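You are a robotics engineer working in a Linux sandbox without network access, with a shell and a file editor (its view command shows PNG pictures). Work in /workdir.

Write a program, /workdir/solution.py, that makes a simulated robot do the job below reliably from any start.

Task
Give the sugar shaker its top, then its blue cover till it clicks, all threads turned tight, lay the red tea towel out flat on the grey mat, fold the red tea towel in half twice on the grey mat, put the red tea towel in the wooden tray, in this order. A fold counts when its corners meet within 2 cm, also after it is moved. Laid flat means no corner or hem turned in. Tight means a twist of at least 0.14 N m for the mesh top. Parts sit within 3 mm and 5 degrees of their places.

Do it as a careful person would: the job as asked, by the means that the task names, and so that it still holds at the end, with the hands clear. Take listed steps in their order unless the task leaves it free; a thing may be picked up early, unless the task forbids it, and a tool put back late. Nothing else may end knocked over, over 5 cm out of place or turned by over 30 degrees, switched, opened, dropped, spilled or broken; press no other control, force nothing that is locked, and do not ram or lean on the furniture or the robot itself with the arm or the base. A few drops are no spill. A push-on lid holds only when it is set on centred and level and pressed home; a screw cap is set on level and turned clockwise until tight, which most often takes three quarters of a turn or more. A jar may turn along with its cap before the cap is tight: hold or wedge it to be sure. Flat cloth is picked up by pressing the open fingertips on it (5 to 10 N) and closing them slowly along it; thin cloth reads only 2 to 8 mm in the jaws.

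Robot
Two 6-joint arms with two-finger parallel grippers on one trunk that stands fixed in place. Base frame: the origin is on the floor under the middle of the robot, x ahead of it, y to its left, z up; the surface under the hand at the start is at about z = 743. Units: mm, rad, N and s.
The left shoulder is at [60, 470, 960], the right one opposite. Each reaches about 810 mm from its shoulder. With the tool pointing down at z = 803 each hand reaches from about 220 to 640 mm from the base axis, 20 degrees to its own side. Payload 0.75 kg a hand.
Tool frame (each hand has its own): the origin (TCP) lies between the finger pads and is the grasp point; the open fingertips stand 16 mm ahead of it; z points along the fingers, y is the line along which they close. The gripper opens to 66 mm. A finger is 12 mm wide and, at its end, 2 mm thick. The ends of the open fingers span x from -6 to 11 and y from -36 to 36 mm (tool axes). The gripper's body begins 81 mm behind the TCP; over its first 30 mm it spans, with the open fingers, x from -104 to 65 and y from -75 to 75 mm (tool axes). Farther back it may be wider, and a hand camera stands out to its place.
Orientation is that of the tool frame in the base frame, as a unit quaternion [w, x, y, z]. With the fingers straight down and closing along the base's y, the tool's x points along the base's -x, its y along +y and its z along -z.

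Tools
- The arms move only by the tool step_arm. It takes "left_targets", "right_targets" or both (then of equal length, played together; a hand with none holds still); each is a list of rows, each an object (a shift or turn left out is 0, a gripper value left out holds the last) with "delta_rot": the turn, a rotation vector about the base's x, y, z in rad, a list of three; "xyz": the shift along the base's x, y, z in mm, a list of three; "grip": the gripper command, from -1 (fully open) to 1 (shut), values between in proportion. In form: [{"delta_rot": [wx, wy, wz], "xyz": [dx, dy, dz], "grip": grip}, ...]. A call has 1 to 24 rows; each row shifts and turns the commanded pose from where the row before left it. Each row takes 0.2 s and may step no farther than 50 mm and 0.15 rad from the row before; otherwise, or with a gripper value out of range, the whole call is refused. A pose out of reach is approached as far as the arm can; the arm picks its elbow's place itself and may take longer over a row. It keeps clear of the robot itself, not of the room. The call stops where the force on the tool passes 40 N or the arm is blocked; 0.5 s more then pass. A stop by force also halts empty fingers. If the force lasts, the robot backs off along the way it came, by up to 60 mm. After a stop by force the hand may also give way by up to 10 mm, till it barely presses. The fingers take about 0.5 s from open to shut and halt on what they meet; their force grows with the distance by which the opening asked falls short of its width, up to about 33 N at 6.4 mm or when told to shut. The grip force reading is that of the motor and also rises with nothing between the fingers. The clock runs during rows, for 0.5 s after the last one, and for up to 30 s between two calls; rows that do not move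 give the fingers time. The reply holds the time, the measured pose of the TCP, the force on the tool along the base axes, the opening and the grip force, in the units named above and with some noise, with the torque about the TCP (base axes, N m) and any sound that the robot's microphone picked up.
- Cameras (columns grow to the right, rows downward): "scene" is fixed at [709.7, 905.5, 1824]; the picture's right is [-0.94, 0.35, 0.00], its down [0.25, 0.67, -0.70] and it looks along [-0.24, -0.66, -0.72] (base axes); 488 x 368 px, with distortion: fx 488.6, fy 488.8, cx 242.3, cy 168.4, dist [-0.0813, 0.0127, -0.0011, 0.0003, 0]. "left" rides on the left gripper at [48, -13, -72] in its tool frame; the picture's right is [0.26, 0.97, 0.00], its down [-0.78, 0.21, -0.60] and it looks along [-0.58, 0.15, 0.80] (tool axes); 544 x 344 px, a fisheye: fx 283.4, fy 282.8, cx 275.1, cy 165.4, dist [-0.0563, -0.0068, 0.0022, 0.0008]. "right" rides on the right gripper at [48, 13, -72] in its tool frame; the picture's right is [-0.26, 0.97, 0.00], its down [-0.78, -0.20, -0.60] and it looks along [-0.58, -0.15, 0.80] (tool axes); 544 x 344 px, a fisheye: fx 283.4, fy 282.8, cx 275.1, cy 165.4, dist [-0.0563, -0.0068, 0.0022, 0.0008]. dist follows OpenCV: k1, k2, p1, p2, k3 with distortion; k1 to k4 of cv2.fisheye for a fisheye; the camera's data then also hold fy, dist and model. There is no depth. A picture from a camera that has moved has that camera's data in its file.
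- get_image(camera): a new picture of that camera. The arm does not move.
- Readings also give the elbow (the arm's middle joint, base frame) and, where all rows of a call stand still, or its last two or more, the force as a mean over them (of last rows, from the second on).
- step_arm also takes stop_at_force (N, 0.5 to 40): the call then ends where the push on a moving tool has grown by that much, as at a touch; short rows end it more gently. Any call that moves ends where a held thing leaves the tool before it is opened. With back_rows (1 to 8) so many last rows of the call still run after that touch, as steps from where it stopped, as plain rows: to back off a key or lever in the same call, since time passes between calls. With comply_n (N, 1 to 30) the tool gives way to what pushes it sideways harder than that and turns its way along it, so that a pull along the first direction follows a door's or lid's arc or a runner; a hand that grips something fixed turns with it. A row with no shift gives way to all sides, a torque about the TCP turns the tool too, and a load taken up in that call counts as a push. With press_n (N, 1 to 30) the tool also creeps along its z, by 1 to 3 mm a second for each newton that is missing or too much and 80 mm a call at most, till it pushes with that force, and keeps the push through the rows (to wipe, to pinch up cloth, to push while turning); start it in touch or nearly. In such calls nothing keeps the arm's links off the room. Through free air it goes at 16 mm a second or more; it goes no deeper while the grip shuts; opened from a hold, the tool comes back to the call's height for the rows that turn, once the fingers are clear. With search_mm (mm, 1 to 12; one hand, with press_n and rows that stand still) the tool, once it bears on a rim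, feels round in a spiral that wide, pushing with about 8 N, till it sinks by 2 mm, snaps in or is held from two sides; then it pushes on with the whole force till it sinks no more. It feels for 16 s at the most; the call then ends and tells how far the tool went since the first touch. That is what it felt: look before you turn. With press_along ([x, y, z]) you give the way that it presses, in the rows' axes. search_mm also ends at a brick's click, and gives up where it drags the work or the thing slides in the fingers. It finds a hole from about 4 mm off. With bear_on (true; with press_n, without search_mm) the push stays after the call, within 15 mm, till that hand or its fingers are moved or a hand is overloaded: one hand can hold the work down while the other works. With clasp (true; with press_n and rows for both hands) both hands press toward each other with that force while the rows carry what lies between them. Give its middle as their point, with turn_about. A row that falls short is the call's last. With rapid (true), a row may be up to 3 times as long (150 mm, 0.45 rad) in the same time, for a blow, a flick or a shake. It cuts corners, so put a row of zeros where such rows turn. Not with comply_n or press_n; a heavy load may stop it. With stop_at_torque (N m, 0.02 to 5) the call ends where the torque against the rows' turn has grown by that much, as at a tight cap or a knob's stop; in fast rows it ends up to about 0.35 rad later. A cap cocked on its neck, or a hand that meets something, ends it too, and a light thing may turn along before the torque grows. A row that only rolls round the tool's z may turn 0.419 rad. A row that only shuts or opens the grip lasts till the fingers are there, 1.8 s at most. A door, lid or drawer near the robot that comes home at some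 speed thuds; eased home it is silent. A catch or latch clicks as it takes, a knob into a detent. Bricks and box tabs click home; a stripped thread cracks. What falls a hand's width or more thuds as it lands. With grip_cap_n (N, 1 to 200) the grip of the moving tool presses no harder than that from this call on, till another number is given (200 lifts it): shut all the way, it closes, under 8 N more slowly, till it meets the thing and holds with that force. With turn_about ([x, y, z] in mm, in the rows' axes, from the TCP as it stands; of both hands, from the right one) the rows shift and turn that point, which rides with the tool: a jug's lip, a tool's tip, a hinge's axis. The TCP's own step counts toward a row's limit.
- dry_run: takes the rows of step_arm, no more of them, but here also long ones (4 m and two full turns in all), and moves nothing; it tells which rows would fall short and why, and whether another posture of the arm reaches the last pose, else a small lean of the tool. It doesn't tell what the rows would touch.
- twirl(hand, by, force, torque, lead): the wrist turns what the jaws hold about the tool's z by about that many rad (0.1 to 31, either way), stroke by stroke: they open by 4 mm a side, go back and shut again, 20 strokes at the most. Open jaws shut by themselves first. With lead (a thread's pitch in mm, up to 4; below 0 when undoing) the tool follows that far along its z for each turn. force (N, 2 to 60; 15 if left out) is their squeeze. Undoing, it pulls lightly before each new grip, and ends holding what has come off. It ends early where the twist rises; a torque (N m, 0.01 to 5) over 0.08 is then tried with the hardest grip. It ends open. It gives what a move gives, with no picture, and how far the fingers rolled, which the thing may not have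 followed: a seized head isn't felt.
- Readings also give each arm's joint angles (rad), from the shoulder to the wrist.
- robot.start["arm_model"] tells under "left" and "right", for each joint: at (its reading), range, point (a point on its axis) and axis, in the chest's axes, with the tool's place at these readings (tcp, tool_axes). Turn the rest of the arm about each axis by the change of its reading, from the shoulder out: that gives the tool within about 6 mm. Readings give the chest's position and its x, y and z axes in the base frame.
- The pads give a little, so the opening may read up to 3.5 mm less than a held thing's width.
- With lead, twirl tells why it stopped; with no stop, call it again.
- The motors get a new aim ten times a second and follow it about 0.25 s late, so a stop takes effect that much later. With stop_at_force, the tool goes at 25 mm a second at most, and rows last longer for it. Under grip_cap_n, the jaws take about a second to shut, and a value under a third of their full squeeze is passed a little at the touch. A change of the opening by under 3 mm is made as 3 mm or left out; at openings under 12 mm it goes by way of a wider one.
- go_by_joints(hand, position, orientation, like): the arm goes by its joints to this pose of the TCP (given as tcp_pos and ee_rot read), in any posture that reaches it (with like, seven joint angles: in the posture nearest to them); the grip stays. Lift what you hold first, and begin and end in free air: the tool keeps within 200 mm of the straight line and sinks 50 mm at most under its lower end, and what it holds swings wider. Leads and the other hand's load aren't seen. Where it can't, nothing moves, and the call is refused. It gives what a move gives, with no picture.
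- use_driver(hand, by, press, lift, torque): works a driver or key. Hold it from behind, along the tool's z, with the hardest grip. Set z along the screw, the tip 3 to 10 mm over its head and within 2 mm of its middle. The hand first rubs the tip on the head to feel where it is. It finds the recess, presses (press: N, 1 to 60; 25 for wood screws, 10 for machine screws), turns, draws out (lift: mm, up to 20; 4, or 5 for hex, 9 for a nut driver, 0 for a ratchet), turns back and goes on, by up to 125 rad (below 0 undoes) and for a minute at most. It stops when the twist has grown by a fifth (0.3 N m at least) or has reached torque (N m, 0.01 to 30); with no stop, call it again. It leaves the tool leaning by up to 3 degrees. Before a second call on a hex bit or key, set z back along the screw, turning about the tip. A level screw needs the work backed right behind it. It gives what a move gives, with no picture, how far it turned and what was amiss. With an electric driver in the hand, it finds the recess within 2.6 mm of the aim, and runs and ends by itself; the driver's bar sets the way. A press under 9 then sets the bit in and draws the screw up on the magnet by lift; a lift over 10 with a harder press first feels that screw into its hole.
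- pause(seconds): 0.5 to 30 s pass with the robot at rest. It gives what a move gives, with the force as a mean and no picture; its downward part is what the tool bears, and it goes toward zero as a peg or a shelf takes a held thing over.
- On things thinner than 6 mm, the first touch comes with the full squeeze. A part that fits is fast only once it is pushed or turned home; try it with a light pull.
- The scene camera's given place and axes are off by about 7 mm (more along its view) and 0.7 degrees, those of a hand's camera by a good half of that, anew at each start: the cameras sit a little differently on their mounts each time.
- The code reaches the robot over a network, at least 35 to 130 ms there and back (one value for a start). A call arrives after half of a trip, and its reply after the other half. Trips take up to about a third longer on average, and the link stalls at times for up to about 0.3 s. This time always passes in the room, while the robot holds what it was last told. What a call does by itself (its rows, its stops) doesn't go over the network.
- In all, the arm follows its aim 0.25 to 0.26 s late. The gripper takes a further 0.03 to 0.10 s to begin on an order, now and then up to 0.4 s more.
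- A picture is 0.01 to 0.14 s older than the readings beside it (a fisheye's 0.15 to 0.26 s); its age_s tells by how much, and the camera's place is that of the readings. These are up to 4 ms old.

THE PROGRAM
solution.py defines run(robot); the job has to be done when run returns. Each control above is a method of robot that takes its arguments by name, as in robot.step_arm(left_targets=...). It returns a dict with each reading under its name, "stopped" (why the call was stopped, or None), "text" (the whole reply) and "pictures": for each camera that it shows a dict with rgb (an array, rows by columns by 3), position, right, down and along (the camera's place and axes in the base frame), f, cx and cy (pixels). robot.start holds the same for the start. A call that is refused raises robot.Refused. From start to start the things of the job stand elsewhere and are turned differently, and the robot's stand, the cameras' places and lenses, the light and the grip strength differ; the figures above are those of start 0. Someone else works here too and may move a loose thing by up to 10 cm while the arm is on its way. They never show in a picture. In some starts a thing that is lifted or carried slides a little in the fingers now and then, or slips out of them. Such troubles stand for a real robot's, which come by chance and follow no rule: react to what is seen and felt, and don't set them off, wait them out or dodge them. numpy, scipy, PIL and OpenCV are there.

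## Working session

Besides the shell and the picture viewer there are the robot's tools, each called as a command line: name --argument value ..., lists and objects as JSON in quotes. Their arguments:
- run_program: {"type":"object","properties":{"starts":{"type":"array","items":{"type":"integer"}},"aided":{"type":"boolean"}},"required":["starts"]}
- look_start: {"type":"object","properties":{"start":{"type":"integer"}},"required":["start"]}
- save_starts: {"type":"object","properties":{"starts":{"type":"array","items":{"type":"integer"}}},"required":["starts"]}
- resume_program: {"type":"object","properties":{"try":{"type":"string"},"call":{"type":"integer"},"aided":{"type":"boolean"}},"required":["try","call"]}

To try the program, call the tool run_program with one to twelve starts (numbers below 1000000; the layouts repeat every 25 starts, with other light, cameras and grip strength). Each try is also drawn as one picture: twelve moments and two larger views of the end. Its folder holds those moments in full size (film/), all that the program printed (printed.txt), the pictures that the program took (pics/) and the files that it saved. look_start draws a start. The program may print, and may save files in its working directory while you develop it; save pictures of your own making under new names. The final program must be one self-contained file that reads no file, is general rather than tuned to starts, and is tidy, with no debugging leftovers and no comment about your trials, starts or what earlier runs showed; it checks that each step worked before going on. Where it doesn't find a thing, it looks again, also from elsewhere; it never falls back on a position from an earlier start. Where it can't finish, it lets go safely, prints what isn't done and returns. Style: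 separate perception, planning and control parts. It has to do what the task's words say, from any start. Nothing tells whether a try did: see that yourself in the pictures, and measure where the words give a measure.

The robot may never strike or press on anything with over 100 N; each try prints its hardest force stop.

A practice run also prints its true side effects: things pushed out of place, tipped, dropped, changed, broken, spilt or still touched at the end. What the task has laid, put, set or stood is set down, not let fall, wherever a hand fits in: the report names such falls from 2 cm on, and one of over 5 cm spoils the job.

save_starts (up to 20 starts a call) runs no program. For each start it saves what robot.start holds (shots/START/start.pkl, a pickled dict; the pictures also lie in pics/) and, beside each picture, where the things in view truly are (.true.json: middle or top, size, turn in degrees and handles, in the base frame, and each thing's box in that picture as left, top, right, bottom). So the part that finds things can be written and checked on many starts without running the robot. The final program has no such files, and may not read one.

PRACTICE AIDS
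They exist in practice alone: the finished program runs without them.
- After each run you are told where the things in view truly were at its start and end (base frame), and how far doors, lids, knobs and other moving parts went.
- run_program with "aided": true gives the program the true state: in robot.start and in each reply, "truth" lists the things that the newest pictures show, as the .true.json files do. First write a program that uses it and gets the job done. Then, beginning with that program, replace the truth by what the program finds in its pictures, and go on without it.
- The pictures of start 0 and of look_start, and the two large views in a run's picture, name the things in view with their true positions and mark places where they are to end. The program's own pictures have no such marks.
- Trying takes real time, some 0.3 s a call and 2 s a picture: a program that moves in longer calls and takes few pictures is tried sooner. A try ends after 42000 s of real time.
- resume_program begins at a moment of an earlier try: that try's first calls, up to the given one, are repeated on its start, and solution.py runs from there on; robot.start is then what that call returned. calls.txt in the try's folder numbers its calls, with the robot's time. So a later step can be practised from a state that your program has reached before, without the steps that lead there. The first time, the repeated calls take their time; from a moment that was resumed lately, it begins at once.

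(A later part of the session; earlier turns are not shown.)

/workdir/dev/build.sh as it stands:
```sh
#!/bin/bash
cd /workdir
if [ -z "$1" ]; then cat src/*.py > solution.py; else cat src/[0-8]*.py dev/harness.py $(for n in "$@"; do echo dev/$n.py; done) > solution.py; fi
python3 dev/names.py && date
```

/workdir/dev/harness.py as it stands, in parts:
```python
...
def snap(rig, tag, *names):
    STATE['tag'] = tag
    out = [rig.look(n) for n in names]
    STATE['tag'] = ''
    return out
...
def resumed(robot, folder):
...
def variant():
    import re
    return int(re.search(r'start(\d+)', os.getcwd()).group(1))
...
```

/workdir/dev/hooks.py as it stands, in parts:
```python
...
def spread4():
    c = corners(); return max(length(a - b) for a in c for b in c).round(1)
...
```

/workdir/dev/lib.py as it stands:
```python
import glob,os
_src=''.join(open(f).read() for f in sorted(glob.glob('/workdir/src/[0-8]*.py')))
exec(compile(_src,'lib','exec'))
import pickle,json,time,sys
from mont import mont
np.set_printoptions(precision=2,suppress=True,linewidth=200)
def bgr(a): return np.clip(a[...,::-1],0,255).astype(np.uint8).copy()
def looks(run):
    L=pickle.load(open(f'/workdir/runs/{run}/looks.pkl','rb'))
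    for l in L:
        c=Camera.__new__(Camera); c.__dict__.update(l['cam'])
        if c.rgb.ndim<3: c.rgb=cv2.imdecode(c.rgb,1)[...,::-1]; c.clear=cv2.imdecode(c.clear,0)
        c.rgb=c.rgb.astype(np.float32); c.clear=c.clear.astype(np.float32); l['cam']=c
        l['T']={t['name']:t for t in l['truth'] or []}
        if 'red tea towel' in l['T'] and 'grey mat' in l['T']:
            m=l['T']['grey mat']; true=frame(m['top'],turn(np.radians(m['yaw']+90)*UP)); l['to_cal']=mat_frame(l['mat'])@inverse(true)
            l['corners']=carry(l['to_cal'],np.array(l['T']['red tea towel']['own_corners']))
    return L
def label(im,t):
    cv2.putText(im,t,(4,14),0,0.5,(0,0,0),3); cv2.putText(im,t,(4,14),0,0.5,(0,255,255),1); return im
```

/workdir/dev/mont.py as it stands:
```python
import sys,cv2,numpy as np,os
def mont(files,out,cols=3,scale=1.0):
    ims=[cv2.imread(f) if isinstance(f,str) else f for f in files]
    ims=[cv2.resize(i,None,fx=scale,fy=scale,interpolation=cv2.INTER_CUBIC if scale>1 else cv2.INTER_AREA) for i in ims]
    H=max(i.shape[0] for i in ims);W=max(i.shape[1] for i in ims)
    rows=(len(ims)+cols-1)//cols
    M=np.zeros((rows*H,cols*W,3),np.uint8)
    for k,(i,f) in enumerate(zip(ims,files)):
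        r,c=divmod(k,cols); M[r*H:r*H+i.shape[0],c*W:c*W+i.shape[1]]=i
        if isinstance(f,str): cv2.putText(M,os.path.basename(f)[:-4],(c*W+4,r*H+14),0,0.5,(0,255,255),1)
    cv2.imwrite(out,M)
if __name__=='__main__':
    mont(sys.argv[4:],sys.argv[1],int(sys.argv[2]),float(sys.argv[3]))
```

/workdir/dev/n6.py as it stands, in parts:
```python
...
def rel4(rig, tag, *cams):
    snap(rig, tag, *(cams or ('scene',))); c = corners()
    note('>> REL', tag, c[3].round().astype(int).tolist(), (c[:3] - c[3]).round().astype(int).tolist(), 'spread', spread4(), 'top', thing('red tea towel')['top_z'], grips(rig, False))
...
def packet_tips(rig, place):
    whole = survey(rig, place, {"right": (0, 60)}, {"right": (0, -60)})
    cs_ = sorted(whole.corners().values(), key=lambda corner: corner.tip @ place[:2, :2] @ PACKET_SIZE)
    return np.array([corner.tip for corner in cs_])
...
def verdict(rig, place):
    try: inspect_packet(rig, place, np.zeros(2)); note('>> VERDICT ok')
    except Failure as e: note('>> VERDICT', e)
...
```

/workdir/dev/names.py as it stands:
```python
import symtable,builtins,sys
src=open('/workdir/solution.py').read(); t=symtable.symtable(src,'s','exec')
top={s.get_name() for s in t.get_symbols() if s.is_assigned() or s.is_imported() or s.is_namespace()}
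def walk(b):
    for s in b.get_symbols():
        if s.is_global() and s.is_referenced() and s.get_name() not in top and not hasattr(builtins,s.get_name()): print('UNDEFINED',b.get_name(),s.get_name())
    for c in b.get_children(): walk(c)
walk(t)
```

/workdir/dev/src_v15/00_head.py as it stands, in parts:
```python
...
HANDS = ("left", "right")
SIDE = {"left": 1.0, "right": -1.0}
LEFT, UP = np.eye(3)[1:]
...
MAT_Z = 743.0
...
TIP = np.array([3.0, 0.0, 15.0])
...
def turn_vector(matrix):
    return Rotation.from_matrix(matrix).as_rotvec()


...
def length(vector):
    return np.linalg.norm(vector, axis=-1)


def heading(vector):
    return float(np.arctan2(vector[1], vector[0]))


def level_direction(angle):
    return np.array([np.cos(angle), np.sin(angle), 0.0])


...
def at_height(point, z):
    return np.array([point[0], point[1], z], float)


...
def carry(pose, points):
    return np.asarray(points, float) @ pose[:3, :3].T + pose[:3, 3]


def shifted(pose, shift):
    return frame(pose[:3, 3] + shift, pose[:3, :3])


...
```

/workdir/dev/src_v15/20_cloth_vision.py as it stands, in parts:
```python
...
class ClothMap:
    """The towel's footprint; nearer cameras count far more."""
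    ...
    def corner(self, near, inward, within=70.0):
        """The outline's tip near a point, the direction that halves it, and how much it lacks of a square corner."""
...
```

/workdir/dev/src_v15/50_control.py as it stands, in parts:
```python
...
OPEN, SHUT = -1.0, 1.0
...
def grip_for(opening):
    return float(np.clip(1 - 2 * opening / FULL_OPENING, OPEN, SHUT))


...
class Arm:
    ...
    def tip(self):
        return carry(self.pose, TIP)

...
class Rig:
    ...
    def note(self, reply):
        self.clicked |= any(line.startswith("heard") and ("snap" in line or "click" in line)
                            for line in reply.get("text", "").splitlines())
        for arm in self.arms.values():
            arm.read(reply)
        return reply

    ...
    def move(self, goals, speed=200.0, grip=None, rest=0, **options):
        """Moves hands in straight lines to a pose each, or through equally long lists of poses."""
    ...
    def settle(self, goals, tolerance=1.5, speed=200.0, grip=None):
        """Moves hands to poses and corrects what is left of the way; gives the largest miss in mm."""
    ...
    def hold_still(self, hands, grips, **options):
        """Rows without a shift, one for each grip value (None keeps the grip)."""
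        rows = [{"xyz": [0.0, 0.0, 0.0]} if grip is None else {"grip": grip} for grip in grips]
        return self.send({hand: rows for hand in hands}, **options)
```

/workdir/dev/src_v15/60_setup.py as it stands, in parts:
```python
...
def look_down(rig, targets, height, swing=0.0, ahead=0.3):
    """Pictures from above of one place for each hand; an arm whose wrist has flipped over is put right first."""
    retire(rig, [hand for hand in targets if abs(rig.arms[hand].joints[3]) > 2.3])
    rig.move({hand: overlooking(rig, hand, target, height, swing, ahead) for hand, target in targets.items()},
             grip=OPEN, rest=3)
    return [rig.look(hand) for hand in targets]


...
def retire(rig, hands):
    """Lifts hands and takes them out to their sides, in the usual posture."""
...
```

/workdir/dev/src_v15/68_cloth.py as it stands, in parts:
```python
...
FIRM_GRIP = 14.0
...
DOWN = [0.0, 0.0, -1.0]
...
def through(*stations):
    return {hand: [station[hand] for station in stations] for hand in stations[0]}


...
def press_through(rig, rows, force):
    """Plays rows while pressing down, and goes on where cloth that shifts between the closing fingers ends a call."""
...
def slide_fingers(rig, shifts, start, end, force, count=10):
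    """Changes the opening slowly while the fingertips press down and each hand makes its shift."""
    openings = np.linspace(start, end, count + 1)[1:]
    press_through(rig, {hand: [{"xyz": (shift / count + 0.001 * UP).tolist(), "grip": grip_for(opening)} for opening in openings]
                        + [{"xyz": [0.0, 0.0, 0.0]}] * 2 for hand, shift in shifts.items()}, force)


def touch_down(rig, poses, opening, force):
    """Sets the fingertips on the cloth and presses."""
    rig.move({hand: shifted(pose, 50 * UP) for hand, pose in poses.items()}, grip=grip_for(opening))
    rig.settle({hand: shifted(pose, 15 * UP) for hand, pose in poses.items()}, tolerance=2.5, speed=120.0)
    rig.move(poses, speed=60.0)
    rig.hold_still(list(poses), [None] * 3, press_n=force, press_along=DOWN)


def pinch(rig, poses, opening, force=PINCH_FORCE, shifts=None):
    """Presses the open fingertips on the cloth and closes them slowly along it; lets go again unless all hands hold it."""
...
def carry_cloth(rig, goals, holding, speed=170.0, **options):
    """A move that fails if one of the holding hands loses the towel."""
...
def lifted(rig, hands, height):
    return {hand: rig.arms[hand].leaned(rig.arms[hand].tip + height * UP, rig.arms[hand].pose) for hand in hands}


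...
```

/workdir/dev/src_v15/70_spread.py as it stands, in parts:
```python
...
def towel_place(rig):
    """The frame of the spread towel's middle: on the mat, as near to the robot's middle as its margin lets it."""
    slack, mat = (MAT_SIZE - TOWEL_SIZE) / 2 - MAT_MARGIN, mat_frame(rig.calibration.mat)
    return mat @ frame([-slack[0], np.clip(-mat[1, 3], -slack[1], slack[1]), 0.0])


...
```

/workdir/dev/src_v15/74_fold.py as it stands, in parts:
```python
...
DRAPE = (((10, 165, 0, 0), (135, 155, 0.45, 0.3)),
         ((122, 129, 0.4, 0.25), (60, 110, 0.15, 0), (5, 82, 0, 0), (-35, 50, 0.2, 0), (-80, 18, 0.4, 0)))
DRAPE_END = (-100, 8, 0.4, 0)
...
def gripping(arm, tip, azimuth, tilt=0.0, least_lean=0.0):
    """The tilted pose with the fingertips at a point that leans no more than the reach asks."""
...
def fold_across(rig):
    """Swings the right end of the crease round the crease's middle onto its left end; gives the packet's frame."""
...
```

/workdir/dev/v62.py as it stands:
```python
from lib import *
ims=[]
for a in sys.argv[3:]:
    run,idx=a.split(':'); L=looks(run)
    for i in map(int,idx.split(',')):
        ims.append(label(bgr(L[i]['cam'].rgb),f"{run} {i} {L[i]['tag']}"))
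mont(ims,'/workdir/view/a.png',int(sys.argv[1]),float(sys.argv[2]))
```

```bash
cd /workdir && cat src/20_cloth_vision.py
```

```text
# ======================================================================================
# Perception: the towel
# ======================================================================================

def redness(camera):
    """How far each pixel's hue lies toward the towel's red; about 0 for the table, the mat and the wood."""
    red, green, blue = np.log(cv2.GaussianBlur(camera.rgb, (0, 0), 0.7) + 10.0).transpose(2, 0, 1)
    hue = red + blue - 2 * green
    plain = (np.abs(hue) < 0.09) & (green > np.log(80.0))
    hue = hue - (np.median(hue[plain]) if plain.any() else 0.0)
    return np.where((red > green + 0.05) & (red > np.log(45.0)), hue, 0.0).astype(np.float32)


Corner = collections.namedtuple("Corner", "tip inward bluntness")


class ClothMap:
    """The towel's footprint; nearer cameras count far more."""

    STEP = 1.5

    def __init__(self, cameras, z=MAT_Z + 2):
        self.cameras, self.grid = cameras, Grid(TABLE_AREA, self.STEP)
        points = np.dstack([self.grid.xy, np.full(self.grid.xy.shape[:2], z)])
        votes = np.zeros(points.shape[:2])
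        for camera in cameras:
            pixels, nearness = camera.project(points), (200 / length(points - camera.position)) ** 6
            valid, hue = camera.sees(pixels), sample(redness(camera), pixels)
            red = cv2.morphologyEx((hue > 0.1).astype(np.uint8), cv2.MORPH_OPEN, disc(1)) & valid
            cloth = cv2.morphologyEx(red, cv2.MORPH_CLOSE, disc(20))
            votes += cv2.erode(valid.astype(np.uint8), disc(3)) * nearness * (2.0 * cloth - 1)
        contours = cv2.findContours((votes > 0).astype(np.uint8), cv2.RETR_EXTERNAL, cv2.CHAIN_APPROX_NONE)[0]
        if not contours:
            raise Failure("the red towel is not in sight")
        contour = max(contours, key=cv2.contourArea)
        self.mask = cv2.drawContours(np.zeros(votes.shape, np.uint8), [contour], 0, 1, -1)
        beside_bare = cv2.dilate((votes < 0).astype(np.uint8), disc(2))[contour[:, 0, 1], contour[:, 0, 0]] > 0
        self.outline = self.grid.place(contour[beside_bare, 0])
        self.share = self.mask.sum() * self.STEP ** 2 / TOWEL_SIZE.prod()
        self.depths = cv2.distanceTransform(self.mask, cv2.DIST_L2, 5) * self.STEP

    @property
    def centre(self):
        return self.grid.xy[self.mask > 0].mean(0)

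    def depth(self, points):
        """How far inside the footprint these points lie."""
        return sample(self.depths, self.grid.cell(points))

    def dent(self, place, size):
        """How far the outline reaches into a rectangle at the most."""
        inside = np.abs((self.outline - place[:2, 3]) @ place[:2, :2])
        return np.min(size / 2 - inside, axis=1).max()

    def corner(self, near, inward, within=70.0):
        """The outline's tip near a point, the direction that halves it, and how much it lacks of a square corner."""
        close = self.outline[length(self.outline - near[:2]) < within]
        if len(close) < 20:
            raise Failure("a corner of the towel is not where it was expected")
        inward = unit(inward[:2])
        for _ in range(3):
            reach = close @ inward
            tip = close[reach < reach.min() + 2].mean(0)
            offsets = self.outline - tip
            ring, side = np.abs(length(offsets) - 50) < 25, offsets @ [-inward[1], inward[0]]
            hems = [offsets[ring & (sign * side > 0)].astype(np.float32) for sign in (1, -1)]
            if min(map(len, hems)) < 10:
                break
            lines = np.array([cv2.fitLine(hem, cv2.DIST_HUBER, 0, 0.01, 0.01).reshape(2, 2) for hem in hems])
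            inward = unit(np.sign(np.sum(lines[:, 0] * lines[:, 1], 1)) @ lines[:, 0] + 0.01 * inward)
        reach = close @ inward
        return Corner(tip, inward, np.ptp(close[reach < reach.min() + 6] @ [-inward[1], inward[0]]) / 2 - 6)

    def corners(self):
        """The four corners, by end (1 is far from the robot, -1 near) and by the hand on whose side they lie."""
        box = cv2.boxPoints(cv2.minAreaRect(self.grid.xy[self.mask > 0].astype(np.float32)))
        corners = {}
        for end, hand in itertools.product((1, -1), HANDS):
            index = np.argmax((box - box.mean(0)) @ [end / np.ptp(box[:, 0]), SIDE[hand] / np.ptp(box[:, 1])])
            sides = unit(box[[index - 1, index - 3]] - box[index])
            nearest = self.outline[np.argmin(length(self.outline - box[index]))]
            corners[end, hand] = self.corner(nearest, sides.sum(0), 70.0)
        return corners


def fit_rectangle(corners, size):
    """The frame of the rectangle of this size that fits four corners best, and how far one lies off its place at the most."""
    tips = np.array([at_height(corner.tip, MAT_Z) for corner in corners.values()])
    ideal = np.array([[end * size[0] / 2, SIDE[hand] * size[1] / 2, 0.0] for end, hand in corners])
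    place = frame(tips.mean(0), turn(np.arctan2(np.cross(ideal, tips)[:, 2].sum(), np.sum(ideal * tips)) * UP))
    return place, length(carry(place, ideal) - tips).max()


def side_lengths(corners):
    """Of four corners: the lengths of the two sides that lead away from the robot, and of the two others."""
    return (np.array([length(corners[1, hand].tip - corners[-1, hand].tip) for hand in HANDS]),
            np.array([length(corners[end, "left"].tip - corners[end, "right"].tip) for end in (1, -1)]))


def stripes_along(camera, start, end, inward):
    """The share of the pattern's contrast, in a band inside a hem, that stays the same along that hem."""
    shade, best = np.log(camera.rgb[..., 1] + 10), 0.0
    for slant in np.linspace(-12, 12, 7):
        line = np.linspace(start - slant * inward, end + slant * inward, 60)
        band = line[:, None] + np.arange(8.0, 66.0, 2.0)[:, None] * inward
        pixels = camera.project(np.dstack([band, np.full(band.shape[:2], MAT_Z + 5)]))
        values, valid = sample(shade, pixels), camera.sees(pixels)
        if valid.mean() > 0.5:
            values = (values - values[valid].mean()) * valid
            best = max(best, np.var(values.mean(0)) / (np.var(values) + 1e-9) / valid.mean())
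    return best


def plaid_phase(cloth, corner, z):
    """How far a crossing of the plaid's stripes lies from a corner's tip along both hems, and the stripes' directions."""
    camera = min(cloth.cameras, key=lambda camera: length(camera.position[:2] - corner.tip))
    depths, fits = np.mgrid[14.0:92.0, 14.0:92.0].reshape(2, -1).T, []
    angles = 2 * np.pi * depths / PLAID_PERIOD
    waves = np.c_[np.sin(angles), np.cos(angles), np.ones(len(depths))]
    for twist in np.radians(np.arange(-16, 17, 2)):
        axes = turn((heading(corner.inward) - np.pi / 4 + twist) * UP)[:, :2].T
        pixels = camera.project(at_height(corner.tip, z) + depths[None] @ axes)
        red, green, _ = np.log(sample(camera.rgb, pixels)[0] + 10).T
        weights = camera.sees(pixels)[0] * np.exp(-(length(depths - 42) / 42) ** 2)
        terms = np.linalg.lstsq(waves * weights[:, None], (green - red) * weights, rcond=None)[0]
        misfit = length((waves @ terms - green + red) * weights) / (length(weights) + 1e-9)
        fits.append((misfit, np.arctan2(terms[:2], terms[2:4]) * PLAID_PERIOD / (2 * np.pi), axes[:, :2]))
    return min(fits, key=lambda fit: fit[0])[1:]


def stacked_tips(cloth, stack, z, top_phase):
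    """The corners that show in a stack from above: the uppermost by its plaid, and those that stick out under it."""
    phase, axes = plaid_phase(cloth, stack, z)
    close = cloth.outline[length(cloth.outline - stack.tip) < 50]
    return np.array([stack.tip + ((phase - top_phase + 11) % PLAID_PERIOD - 11) @ axes]
                    + [close[np.argmin(close @ level_direction(heading(stack.inward) + side)[:2])] for side in (-0.4, 0, 0.4)])


def crease_across(camera, corner):
    """How clearly a dark line runs across a corner of two layers, as where the upper one's tip is tucked under."""
    axes = turn((heading(corner.inward) - np.pi / 4) * UP)[:, :2].T
    points = at_height(corner.tip, MAT_Z + 3) + np.mgrid[-1:31:0.5, -1:31:0.5].transpose(1, 2, 0) @ axes
    shade = cv2.GaussianBlur(np.log(sample(camera.rgb, camera.project(points))[..., 0] + 10), (0, 0), 1.5)
    return cv2.filter2D(cv2.Sobel(shade, -1, 1, 1), -1, np.eye(13)[::-1].copy())[12:-12, 12:-12].max()


def relief(cameras, points):
    """How high the plaid lies over a raster of points: where its pictures from several places agree best."""
    def blurred(values, width):
        return cv2.GaussianBlur(values.astype(np.float32), (0, 0), width)

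    shades = [blurred(np.log((camera.rgb[..., 0] + 10) / (camera.rgb[..., 1] + 10)), 0.7) for camera in cameras]
    heights, scores = np.arange(-6.0, 32.0), []
    for height in heights:
        views = []
        for camera, shade in zip(cameras, shades):
            pixels = camera.project(points + height * UP)
            values, valid = sample(shade, pixels), camera.sees(pixels)
            views.append(((values - blurred(values * valid, 3) / (blurred(valid, 3) + 1e-3)) * valid, valid))
        sums = np.sum([(blurred(one * two, 5), np.sqrt(blurred(one ** 2 * in_two, 5) * blurred(two ** 2 * in_one, 5)))
                       for (one, in_one), (two, in_two) in itertools.combinations(views, 2)], axis=0)
        scores.append((sums[0] / (sums[1] + 1e-4)).ravel())
    return heights[0] + peak_offsets(np.transpose(scores))[0].reshape(points.shape[:2])


def lump_height(cameras, tips, z):
    """How far a packet bulges on average near the last of its four tips, as it does over a corner that is turned in."""
    hems = unit(sorted(tips[1:3] - tips[3], key=length))
    points = at_height(tips[3], z) + np.mgrid[0:120:1.5, 0:120:1.5].transpose(1, 2, 0) @ np.pad(hems, ((0, 0), (0, 1)))
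    heights = relief(cameras, points)[4:, 4:]
    return heights[:66, :46].mean() - np.percentile(heights, 25)


def lowest_tip(camera, grip):
    """A guess at the lowest point of the towel that hangs from the grip and its width just above, or None."""
    step, across = 1.5, unit(np.cross(grip - camera.position, UP))
    drop, side = np.meshgrid(np.arange(0.0, grip[2] - MAT_Z, step), np.arange(-180.0, 180.0, step), indexing="ij")
    points = grip + side[..., None] * across - drop[..., None] * UP
    pixels = camera.project(points)
    valid = camera.sees(pixels)
    red = cv2.morphologyEx((valid & (sample(redness(camera), pixels) > 0.1)).astype(np.uint8), cv2.MORPH_OPEN,
                           np.ones((3, 1), np.uint8))
    _, labels, stats, _ = cv2.connectedComponentsWithStats(cv2.morphologyEx(red, cv2.MORPH_CLOSE, disc(5)))
    towel = (labels > 0) & (stats[labels, cv2.CC_STAT_AREA] > 400)
    if not towel.any():
        return None
    rows, columns = np.nonzero(towel)
    row, column = rows.max(), int(np.median(columns[rows >= rows.max() - 1]))
    if row + 5 > len(valid) or not valid[row:row + 5, max(column - 4, 0):column + 5].all():
        return None
    _, parts = cv2.connectedComponents(towel[max(row - 17, 0):row + 1].astype(np.uint8))
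    own = parts[-1][towel[row]][0]
    return points[row, column], step * np.sum(parts[0] == own)


def meeting_point(eyes, guesses):
    """The point nearest to the lines of sight from the eyes through the guesses, as low as the lowest line passes."""
    eyes, guesses = np.array(eyes), np.array(guesses)
    rays, distances = unit(guesses - eyes), length(guesses - eyes)
    weights = (np.eye(3) - 0.999 * rays[:, :, None] * rays[:, None]) / distances[:, None, None] ** 2
    point = np.linalg.solve(weights.sum(0), np.einsum("nij,nj->i", weights, guesses))
    return at_height(point, np.min(eyes[:, 2] + rays[:, 2] * length(point - eyes)))


def sheet_heading(headings, widths):
    """The heading of an upright sheet that looks this wide along these headings."""
    candidates = np.radians(np.arange(0.0, 180.0, 3.0))
    shown = np.abs(np.sin(np.array(headings) - candidates[:, None]))
    return candidates[np.argmax(shown @ widths / length(shown))]


# ======================================================================================
# Perception: the tray
# ======================================================================================

def spot_tray(cameras, step):
    """The frame of the middle of the tray's floor, with x along its length, or None."""
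    grid = Grid(TABLE_AREA, step)
    votes = np.zeros(grid.xy.shape[:2])
    for camera in cameras:
        colours, valid = grid.view(camera, TRAY_RIM_Z)
        red, green, blue = np.log((colours + 5) / table_white(camera)).transpose(2, 0, 1)
        wood = (green - blue > 0.15) & (red - green > 0.05) & (red - green < 1.5 * (green - blue)) & (red > -1.5)
        red_cloth = ((red + blue - 2 * green > 0.2) & (red - green > 0.3)).astype(np.uint8)
        covered = cv2.morphologyEx(cv2.morphologyEx(red_cloth, cv2.MORPH_OPEN, disc(1)), cv2.MORPH_CLOSE, disc(13 / step))
        votes += valid * np.where(covered, 0.3, 2.0 * wood - 1)
    votes = np.clip(votes, -1, 1)
    x, y, angle, score = best_rectangle(grid, votes, -votes, TRAY_SIZE, 15.0, np.radians(np.arange(-44, 45, 2)))
    return frame([x, y, TRAY_FLOOR_Z], turn(angle * UP)) if score > 0.4 else None
```

```bash
cd /workdir && cat > dev/n8.py <<'EOF'
def scoop_path(arm, tip, inward, sign, step, start, outside, lean):
    openings, poses = np.linspace(start, 4.0, 11), []
    for opening in openings:
        pose = gripping(arm, at_height(tip, MAT_Z + 1 + step) + (start - outside) * inward, heading(inward) - sign * np.pi / 2, sign * min(step / opening, 0.4), lean)
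        poses.append(shifted(pose, -sign * opening / 2 * pose[:3, 1]))
    return openings, poses
def rows_of(poses, openings):
    return [{"xyz": (after - before)[:3, 3].tolist(), "delta_rot": turn_vector(after[:3, :3] @ before[:3, :3].T).tolist(),
             "grip": grip_for(opening)} for before, after, opening in zip(poses, poses[1:], openings[1:])]
def firm(rig, hands):
    for arm in [rig.arms[hand] for hand in hands] * 2:
        if arm.squeeze < FIRM_GRIP:
            rig.hold_still([arm.hand], [grip_for(arm.opening + 4), SHUT, None])
def scoop(rig, arm, tip, inward, sign, step, force, start=44.0, outside=6.0, lean=0.0):
    openings, poses = scoop_path(arm, tip, inward, sign, step, start, outside, lean)
    touch_down(rig, {arm.hand: poses[0]}, start, force)
    note('>> FINGERS', [carry(arm.pose, TIP + [0, s * arm.opening / 2, 0]).round(1).tolist() for s in (-1, 1)], arm.moment)
    snap(rig, 'down', arm.hand)
    press_through(rig, {arm.hand: rows_of(poses, openings) + [{"xyz": [0.0, 0.0, 0.0], "grip": SHUT}] * 2}, force)
    rig.hold_still([arm.hand], [None, None]); firm(rig, [arm.hand])
    return openings, poses
def experiment(robot):
    rig = resumed(robot, '086_start%d' % variant())
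    place = fold_across(rig); rel4(rig, 'folded')
    left = rig.arms['left']
    tips = packet_tips(rig, place); retire(rig, ['right'])
    along = level_direction(heading(tips[2] - tips[0])); across = np.cross(along, UP)
    for d in (-12, 38):
        pose = gripping(left, at_height(tips[2], MAT_Z + (2 if d < 0 else 9)) - 30 * along + d * across, heading(-along))
        touch_down(rig, {'left': pose}, 0.0, 1.0); zs = [left.tip[2]]
        for f in (3.0, 6.0, 12.0):
            rig.hold_still(['left'], [None] * 5, press_n=f, press_along=DOWN); zs.append(left.tip[2])
        note('>> Z', d, np.round(zs, 2).tolist())
        rig.move(lifted(rig, ['left'], 50.0))
    for step, force in ((4.5, 10.0), (5.5, 10.0), (3.5, 10.0)):
        openings, poses = scoop(rig, left, at_height(tips[2], 0) - 30 * along, across, 1, step, force)
        rel4(rig, f'shut {step}', 'left')
        pose = left.pose
        rig.move({'left': shifted(pose, 25 * UP + 8 * across)}, speed=60.0); rel4(rig, 'up', 'left', 'scene')
        rig.move({'left': shifted(pose, 2 * UP)}, speed=60.0)
        rig.hold_still(['left'], [grip_for(12.0)])
        press_through(rig, {'left': rows_of(poses[::-1], np.maximum(openings[::-1], 12.0))}, 3.0)
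        rig.move(lifted(rig, ['left'], 80.0), speed=120.0)
        cam = look_down(rig, {'left': tips[2] + 30 * (across - along)[:2]}, 190.0)
        tips[2] = ClothMap(cam).corner(tips[2], across - along).tip; rel4(rig, f'free {tips[2]}')
EOF
dev/build.sh hooks n6 n8; cat dev/lr.sh
```

```text
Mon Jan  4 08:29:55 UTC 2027
#!/bin/bash
d=$(ls -dt /workdir/runs/*/ | head -1); echo $d; date; grep '>>\|Error\|Failure' $d/log.txt | cut -c1-${1:-230}; grep -o '[a-z]* hand out of reach.*' $d/log.txt | cut -c1-170 | grep -v 'joint 6' | head -${2:-4}; grep ' look ' $d/log.txt | awk '{print $4,$5,$6}' | tr '\n' ';' | cut -c1-${3:-900}
```

resume_program --try "086_start245" --call 305 --aided true

```text
start 245: the program ran to its end; ended at 575 s after 109 calls; force stops 0; side effects: none; picture: runs/098_start245/film.png
truly, at the start (base frame, mm): shaker can middle [713.0, -286.0, 781.0], turned -63.0 degrees; mesh top middle [676.0, -445.0, 750.0], turned -63.0 degrees; blue cover middle [566.0, 233.0, 746.0], turned -100.0 degrees; red tea towel middle [428.0, 341.0, 762.0], its own corners [[390.0, 315.0, 742.0], [424.0, 227.0, 741.0], [496.0, 242.0, 770.0], [512.0, 443.0, 741.0]], 26% lying open; grey mat top [443.0, -60.0, 743.0], turned -90.0 degrees; linen tray top [418.0, -440.0, 745.0], turned -91.0 degrees; tea towel middle [68.0, 948.0, 913.0], its own corners [[-46.0, 781.0, 911.0], [-41.0, 783.0, 913.0], [-42.0, 790.0, 914.0], [-42.0, 794.0, 916.0]], 26% lying open; wooden tray middle [418.0, -440.0, 752.0], turned -91.0 degrees
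truly, at the end (base frame, mm): shaker can middle [708.0, -288.0, 781.0], turned -81.0 degrees; mesh top middle [708.0, -288.0, 822.0], turned 117.0 degrees; blue cover middle [708.0, -288.0, 832.0], turned 179.0 degrees; red tea towel middle [368.0, 13.0, 748.0], its own corners [[417.0, 108.0, 747.0], [436.0, 80.0, 747.0], [432.0, 113.0, 746.0], [432.0, 111.0, 744.0]], 25% lying open; grey mat top [443.0, -60.0, 743.0], turned -90.0 degrees; linen tray top [418.0, -440.0, 745.0], turned -91.0 degrees; wooden tray middle [418.0, -440.0, 752.0], turned -91.0 degrees
```

```bash
cd /workdir && dev/lr.sh
```

```text
/workdir/runs/098_start245/
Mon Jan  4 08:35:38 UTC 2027
[23 478s] >> REL folded [446, 96, 744] [[6, -7, 4], [6, -36, 2], [2, 1, 2]] spread 37.2 top 763.0 l:w0.0 tip[350 595 996] c2@567 r:w14.0 tip[307  86 815] c3@156
[37 499s] >> Z -12 [745.54, 745.54, 745.56, 745.45]
[45 509s] >> Z 38 [751.64, 748.38, 748.3, 747.86]
[50 515s] >> FINGERS [[316.4, 76.7, 747.0], [360.0, 75.7, 751.9]] [0.3 0.4 0. ]
[56 522s] >> REL shut 4.5 [483, 73, 744] [[5, -9, 4], [-1, -37, 2], [2, 0, 2]] spread 37.1 top 765.0 l:w0.0 tip[355  70 747] c3@128
[60 524s] >> REL up [483, 72, 744] [[5, -9, 4], [-1, -37, 2], [3, 1, 2]] spread 38.2 top 763.0 l:w0.0 tip[361  78 768] c3@124
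[67 532s] >> REL free [318.6  99.4] [451, 92, 744] [[4, -6, 4], [4, -35, 2], [1, 2, 2]] spread 37.1 top 762.0 
[71 537s] >> FINGERS [[314.3, 67.8, 745.7], [357.5, 66.6, 751.4]] [0.3 0.4 0. ]
[77 543s] >> REL shut 5.5 [472, 82, 744] [[-15, 0, 3], [0, -36, 3], [1, 1, 2]] spread 39.0 top 768.0 l:w6.1 tip[349  65 747] c0@109
[81 545s] >> REL up [474, 82, 744] [[-14, 4, 3], [-1, -36, 3], [0, 1, 2]] spread 42.1 top 793.0 l:w2.5 tip[358  72 773] c0@106
[88 554s] >> REL free [307.9  96.6] [445, 99, 744] [[-12, 1, 3], [4, -36, 3], [0, 1, 2]] spread 40.3 top 764.0 
[92 558s] >> FINGERS [[303.4, 65.0, 745.3], [346.8, 63.8, 749.0]] [ 0.3  0.3 -0. ]
[98 564s] >> REL shut 3.5 [443, 100, 744] [[-16, 0, 3], [4, -34, 3], [0, 2, 2]] spread 39.4 top 772.0 l:w9.7 tip[337  60 746] c0@98
[102 567s] >> REL up [447, 102, 744] [[-16, 3, 3], [3, -33, 3], [0, 2, 2]] spread 40.7 top 801.0 l:w9.7 tip[348  64 775] c0@96
[109 575s] >> REL free [308.1  97.9] [440, 105, 744] [[-15, -3, 3], [4, -31, 3], [0, 2, 2]] spread 33.8 top 777.0 
0 left pin_end;1 scene folded;2 right survey;3 right survey;4 left down;5 left shut;6 left up;7 scene up;8 left experiment;9 scene free;10 left down;11 left shut;12 left up;13 scene up;14 left experiment;15 scene free;16 left down;17 left shut;18 left up;19 scene up;20 left experiment;21 scene free;
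```

```bash
cd /workdir/dev && rm -f view/a.png; python3 v62.py 3 0.9 098_start245:4,5,8,10,11,12,16,17,18,14,20 && echo ok
```

```text
ok
```

View /workdir/dev/view/a.png

```text
The path /workdir/dev/view/a.png does not exist. Please provide a valid path.
```

```bash
cd /workdir/dev && cat v62.py; grep -n "def mont" -A8 lib.py; ls /workdir/view | head
```

```text
from lib import *
ims=[]
for a in sys.argv[3:]:
    run,idx=a.split(':'); L=looks(run)
    for i in map(int,idx.split(',')):
        ims.append(label(bgr(L[i]['cam'].rgb),f"{run} {i} {L[i]['tag']}"))
mont(ims,'/workdir/view/a.png',int(sys.argv[1]),float(sys.argv[2]))
004_start0.png
004_start1.png
004_start2.png
005_start12.png
005_start13.png
005_start3.png
005_start4.png
005_start5.png
005_start6.png
a.png
```

View /workdir/view/a.png

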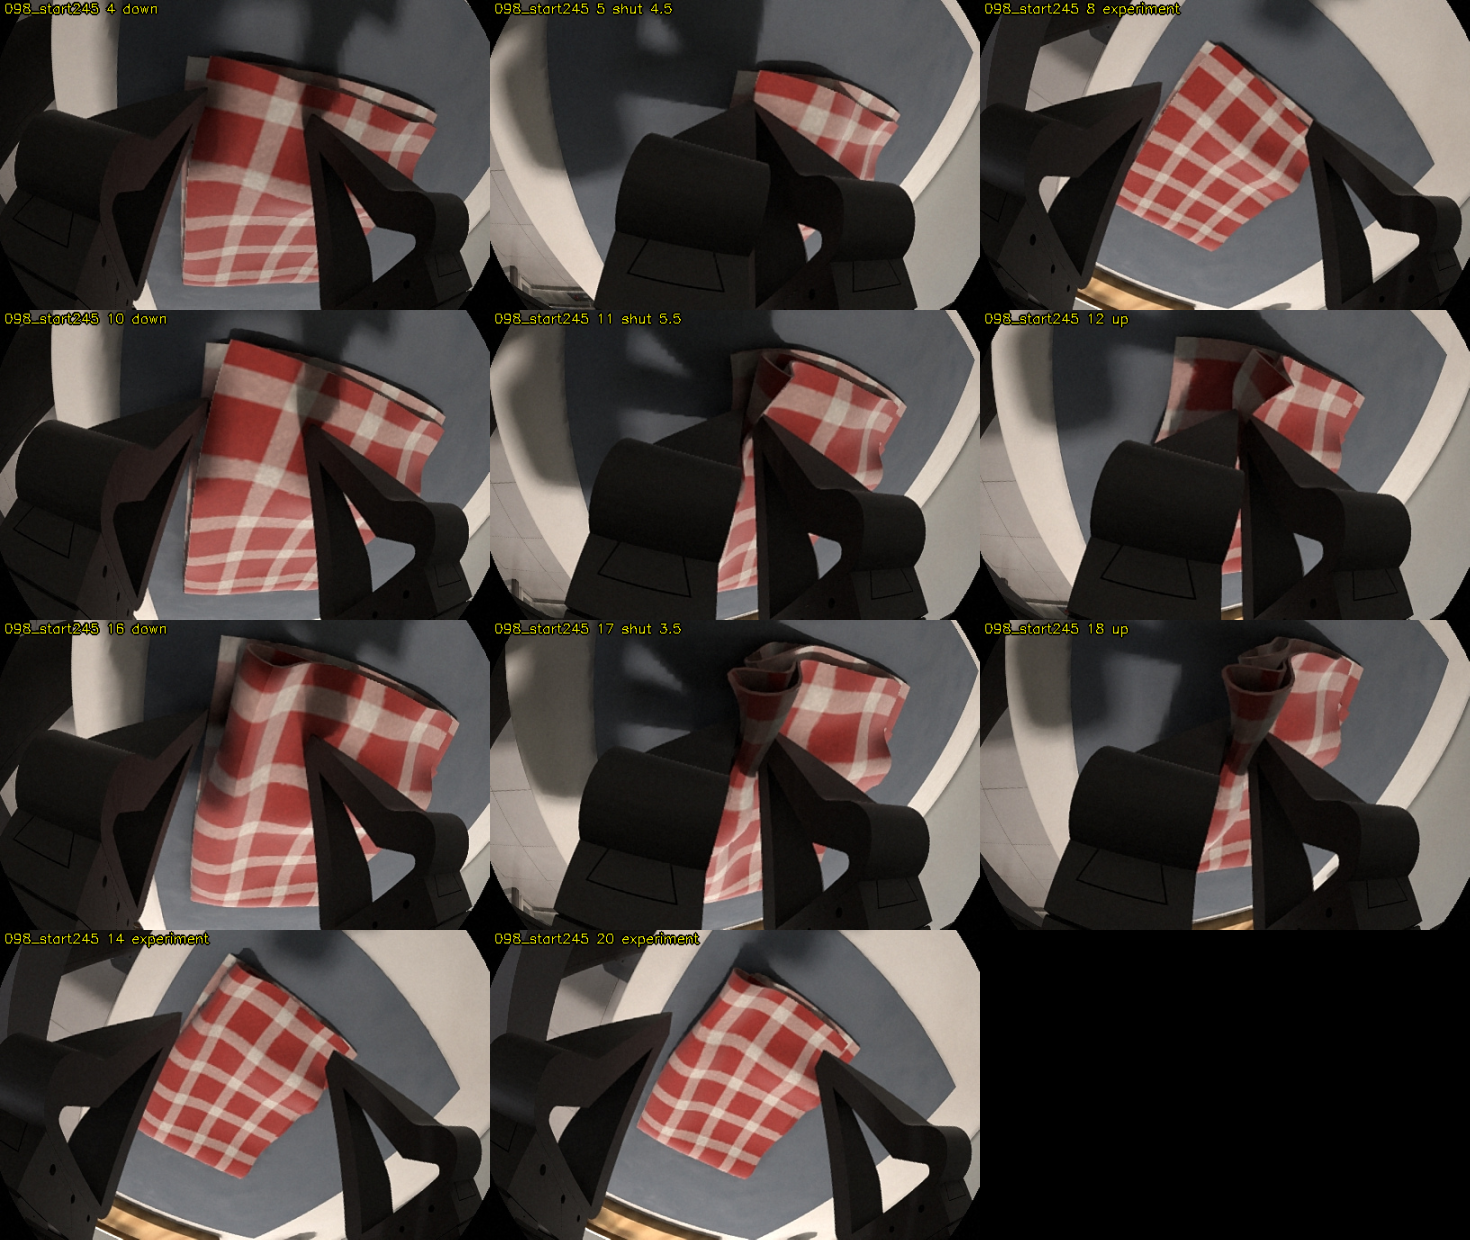

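```bash
cd /workdir && cat > dev/n9.py <<'EOF'
def redrape(rig, tips):
    place = towel_place(rig)
    along = level_direction(heading(tips[2] - tips[0])); across = np.cross(along, UP)
    points = {'right': at_height(tips[0], MAT_Z + 5) + 20 * along, 'left': at_height(tips[2], MAT_Z + 5) - 30 * along}
    poses = {hand: gripping(arm, points[hand] + 11 * across, heading(-SIDE[hand] * along), SIDE[hand] * 0.07, 0.35) for hand, arm in rig.arms.items()}
    rig.move({hand: shifted(pose, 150 * UP + SIDE[hand] * 40 * LEFT) for hand, pose in poses.items()})
    pinch(rig, poses, 50.0, 10.0, dict.fromkeys(HANDS, 25 * across))
    rel4(rig, 'shut', *HANDS)
    span = length(rig.arms["left"].tip - rig.arms["right"].tip)
    shift = (rig.arms["left"].tip + rig.arms["right"].tip)[1] / 2 - place[1, 3]
    def station(x, height, *tilts):
        return {hand: gripping(rig.arms[hand], carry(place, [x, shift + SIDE[hand] * span / 2, height]),
                               heading(-SIDE[hand] * place[:3, 1]), SIDE[hand] * min(tilts[0], 0.1 + max(x, 0) / 300), 0.35) for hand in HANDS}
    hanging_up, laying = ([station(*point) for point in leg] for leg in DRAPE)
    carry_cloth(rig, through(station(-70, 70, 0.3), *hanging_up), HANDS, speed=120.0, rest=3)
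    rel4(rig, 'hang', 'scene')
    carry_cloth(rig, through(*laying), HANDS, speed=100.0)
    rig.settle(station(*DRAPE_END), speed=80.0, tolerance=3.0)
    rel4(rig, 'laid', 'left')
    rig.move(station(-102, 4, 0.0), speed=60.0)
    rig.hold_still(HANDS, [grip_for(16.0)])
    slide_fingers(rig, dict.fromkeys(HANDS, np.zeros(3)), 16.0, 60.0, 2.0, 8)
    rig.move({hand: shifted(arm.pose, 80 * UP + SIDE[hand] * 20 * LEFT) for hand, arm in rig.arms.items()}, speed=120.0)
    rel4(rig, 'free', 'left')
    retire(rig, ['left'])
def experiment(robot):
    rig = resumed(robot, '086_start%d' % variant())
    place = fold_across(rig); rel4(rig, 'folded')
    for k in range(4):
        redrape(rig, packet_tips(rig, place))
        if spread4() > 60: break
    verdict(rig, place)
EOF
dev/build.sh hooks n6 n9
```

```text
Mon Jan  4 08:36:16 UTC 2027
```

resume_program --try "086_start245" --call 305 --aided true

```text
start 245: the program ran to its end; ended at 651 s after 147 calls; force stops 0; side effects: none; picture: runs/099_start245/film.png
truly, at the start (base frame, mm): shaker can middle [713.0, -286.0, 781.0], turned -63.0 degrees; mesh top middle [676.0, -445.0, 750.0], turned -63.0 degrees; blue cover middle [566.0, 233.0, 746.0], turned -100.0 degrees; red tea towel middle [428.0, 341.0, 762.0], its own corners [[390.0, 315.0, 742.0], [424.0, 227.0, 741.0], [496.0, 242.0, 770.0], [512.0, 443.0, 741.0]], 26% lying open; grey mat top [443.0, -60.0, 743.0], turned -90.0 degrees; linen tray top [418.0, -440.0, 745.0], turned -91.0 degrees; tea towel middle [68.0, 948.0, 913.0], its own corners [[-46.0, 781.0, 911.0], [-41.0, 783.0, 913.0], [-42.0, 790.0, 914.0], [-42.0, 794.0, 916.0]], 26% lying open; wooden tray middle [418.0, -440.0, 752.0], turned -91.0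 degrees
truly, at the end (base frame, mm): shaker can middle [708.0, -288.0, 781.0], turned -81.0 degrees; mesh top middle [708.0, -288.0, 822.0], turned 117.0 degrees; blue cover middle [708.0, -288.0, 832.0], turned 179.0 degrees; red tea towel middle [379.0, -1.0, 750.0], its own corners [[435.0, 100.0, 749.0], [434.0, 101.0, 747.0], [431.0, 107.0, 744.0], [433.0, 85.0, 744.0]], 25% lying open; grey mat top [443.0, -60.0, 743.0], turned -90.0 degrees; linen tray top [418.0, -440.0, 745.0], turned -91.0 degrees; wooden tray middle [418.0, -440.0, 752.0], turned -91.0 degrees
```

```bash
cd /workdir && dev/lr.sh
```

```text
/workdir/runs/099_start245/
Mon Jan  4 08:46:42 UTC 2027
[22 477s] >> REL folded [451, 92, 744] [[5, -2, 4], [7, -17, 3], [2, 1, 2]] spread 18.7 top 766.0 l:w0.0 tip[350 596 995] c2@571 r:w14.0 tip[309  88 817] c3@160
[36 496s] >> < pinch True aim [array([329,  77, 748]), array([324, -87, 748])] lean [0.36, 0.36] l:w7.9 tip[352  70 749] c3@101 r:w3.2 tip[347 -82 750] c1@191
[38 496s] >> REL shut [452, 88, 744] [[5, 0, 5], [7, -16, 3], [1, 2, 2]] spread 19.0 top 780.0 l:w7.9 tip[352  70 749] c3@101 r:w3.2 tip[347 -82 750] c1@191
[40 500s] >> REL hang [573, 81, 780] [[22, 12, 15], [18, 2, 9], [12, 10, 7]] spread 29.2 top 920.0 l:w7.6 tip[569  71 894] c0@105 r:w3.2 tip[563 -87 893] c1@202
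[44 506s] >> REL laid [439, 85, 744] [[2, 8, 6], [2, 4, 3], [-2, 9, 0]] spread 10.2 top 780.0 l:w7.6 tip[331  72 749] c2@108 r:w3.2 tip[331 -82 752] c3@199
[50 513s] >> REL free [458, 84, 744] [[2, 8, 6], [2, 4, 3], [-3, 8, 0]] spread 10.2 top 774.0 
[65 535s] >> < pinch True aim [array([334,  63, 748]), array([340, -76, 748])] lean [0.36, 0.36] l:w13.3 tip[354  61 749] c3@104 r:w10.1 tip[366 -66 749] c3@181
[67 535s] >> REL shut [454, 91, 744] [[0, 9, 7], [1, 6, 3], [-3, 9, 0]] spread 11.4 top 783.0 l:w13.3 tip[354  61 749] c3@104 r:w10.1 tip[366 -66 749] c3@181
[69 539s] >> REL hang [577, 90, 784] [[25, 13, 13], [22, 10, 8], [17, 14, 8]] spread 31.0 top 916.0 l:w13.0 tip[568  65 893] c0@109 r:w8.3 tip[566 -72 892] c3@196
[73 545s] >> REL laid [439, 85, 744] [[1, 11, 6], [2, 10, 4], [-1, 13, 0]] spread 13.0 top 781.0 l:w13.3 tip[331  62 751] c3@110 r:w9.0 tip[331 -66 752] c3@185
[79 553s] >> REL free [462, 78, 744] [[2, 11, 6], [3, 10, 4], [0, 14, 0]] spread 14.0 top 776.0 
[96 577s] >> < pinch True aim [array([342,  67, 748]), array([344, -79, 748])] lean [0.36, 0.36] l:w10.8 tip[365  63 749] c3@101 r:w3.6 tip[370 -69 749] c3@177
[98 577s] >> REL shut [465, 79, 744] [[1, 12, 6], [1, 12, 3], [-2, 15, 0]] spread 15.1 top 787.0 l:w10.8 tip[365  63 749] c3@101 r:w3.6 tip[370 -69 749] c3@177
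[100 581s] >> REL hang [577, 74, 783] [[15, -1, 5], [13, 7, 0], [7, 13, 0]] spread 16.9 top 922.0 l:w9.7 tip[568  66 891] c0@106 r:w3.2 tip[568 -78 895] c0@187
[104 587s] >> REL laid [436, 76, 744] [[7, 0, 6], [6, 8, 3], [1, 15, 0]] spread 17.2 top 780.0 l:w9.7 tip[332  64 750] c3@104 r:w3.2 tip[329 -67 750] c3@179
[110 594s] >> REL free [457, 74, 744] [[7, 1, 6], [7, 9, 3], [1, 16, 0]] spread 17.2 top 772.0 
[125 617s] >> < pinch True aim [array([350,  70, 748]), array([346, -82, 748])] lean [0.36, 0.36] l:w9.0 tip[372  65 748] c3@85 r:w9.0 tip[368 -78 749] c3@178
[127 617s] >> REL shut [456, 76, 744] [[6, 6, 7], [5, 11, 2], [0, 15, 0]] spread 15.0 top 785.0 l:w9.0 tip[372  65 748] c3@85 r:w9.0 tip[368 -78 749] c3@178
[129 621s] >> REL hang [560, 76, 795] [[33, 13, 14], [22, 12, 7], [12, 24, 5]] spread 38.1 top 924.0 l:w8.6 tip[568  68 892] c0@90 r:w6.8 tip[567 -86 894] c3@191
[132 626s] >> REL laid [420, 79, 744] [[1, 14, 5], [0, 15, 3], [-3, 21, 0]] spread 21.2 top 784.0 l:w8.3 tip[332  66 750] c3@88 r:w7.2 tip[331 -78 751] c3@180
[138 638s] >> REL free [441, 79, 744] [[2, 15, 5], [1, 16, 3], [-2, 22, 0]] spread 22.1 top 778.0 
[147 651s] >> LUMP 5.0
[147 651s] >> VERDICT the folded towel bulges as over a corner that is turned in
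0 left pin_end;1 scene folded;2 right survey;3 right survey;4 scene truth;5 left shut;6 right shut;7 scene hang;8 left laid;9 left free;10 right survey;11 right survey;12 scene truth;13 left shut;14 right shut;15 scene hang;16 left laid;17 left free;18 right survey;19 right survey;20 scene truth;21 left shut;22 right shut;23 scene hang;24 left laid;25 left free;26 right survey;27 right survey;28 scene truth;29 left shut;30 right shut;31 scene hang;32 left laid;33 left free;34 right survey;35 right survey;36 left inspect_packet;
```

```bash
cd /workdir/dev && rm -f ../view/a.png; python3 v62.py 3 0.9 099_start245:5,6,7,8,9,10,11,17,18,34,35,36 && echo ok
```

```text
ok
```

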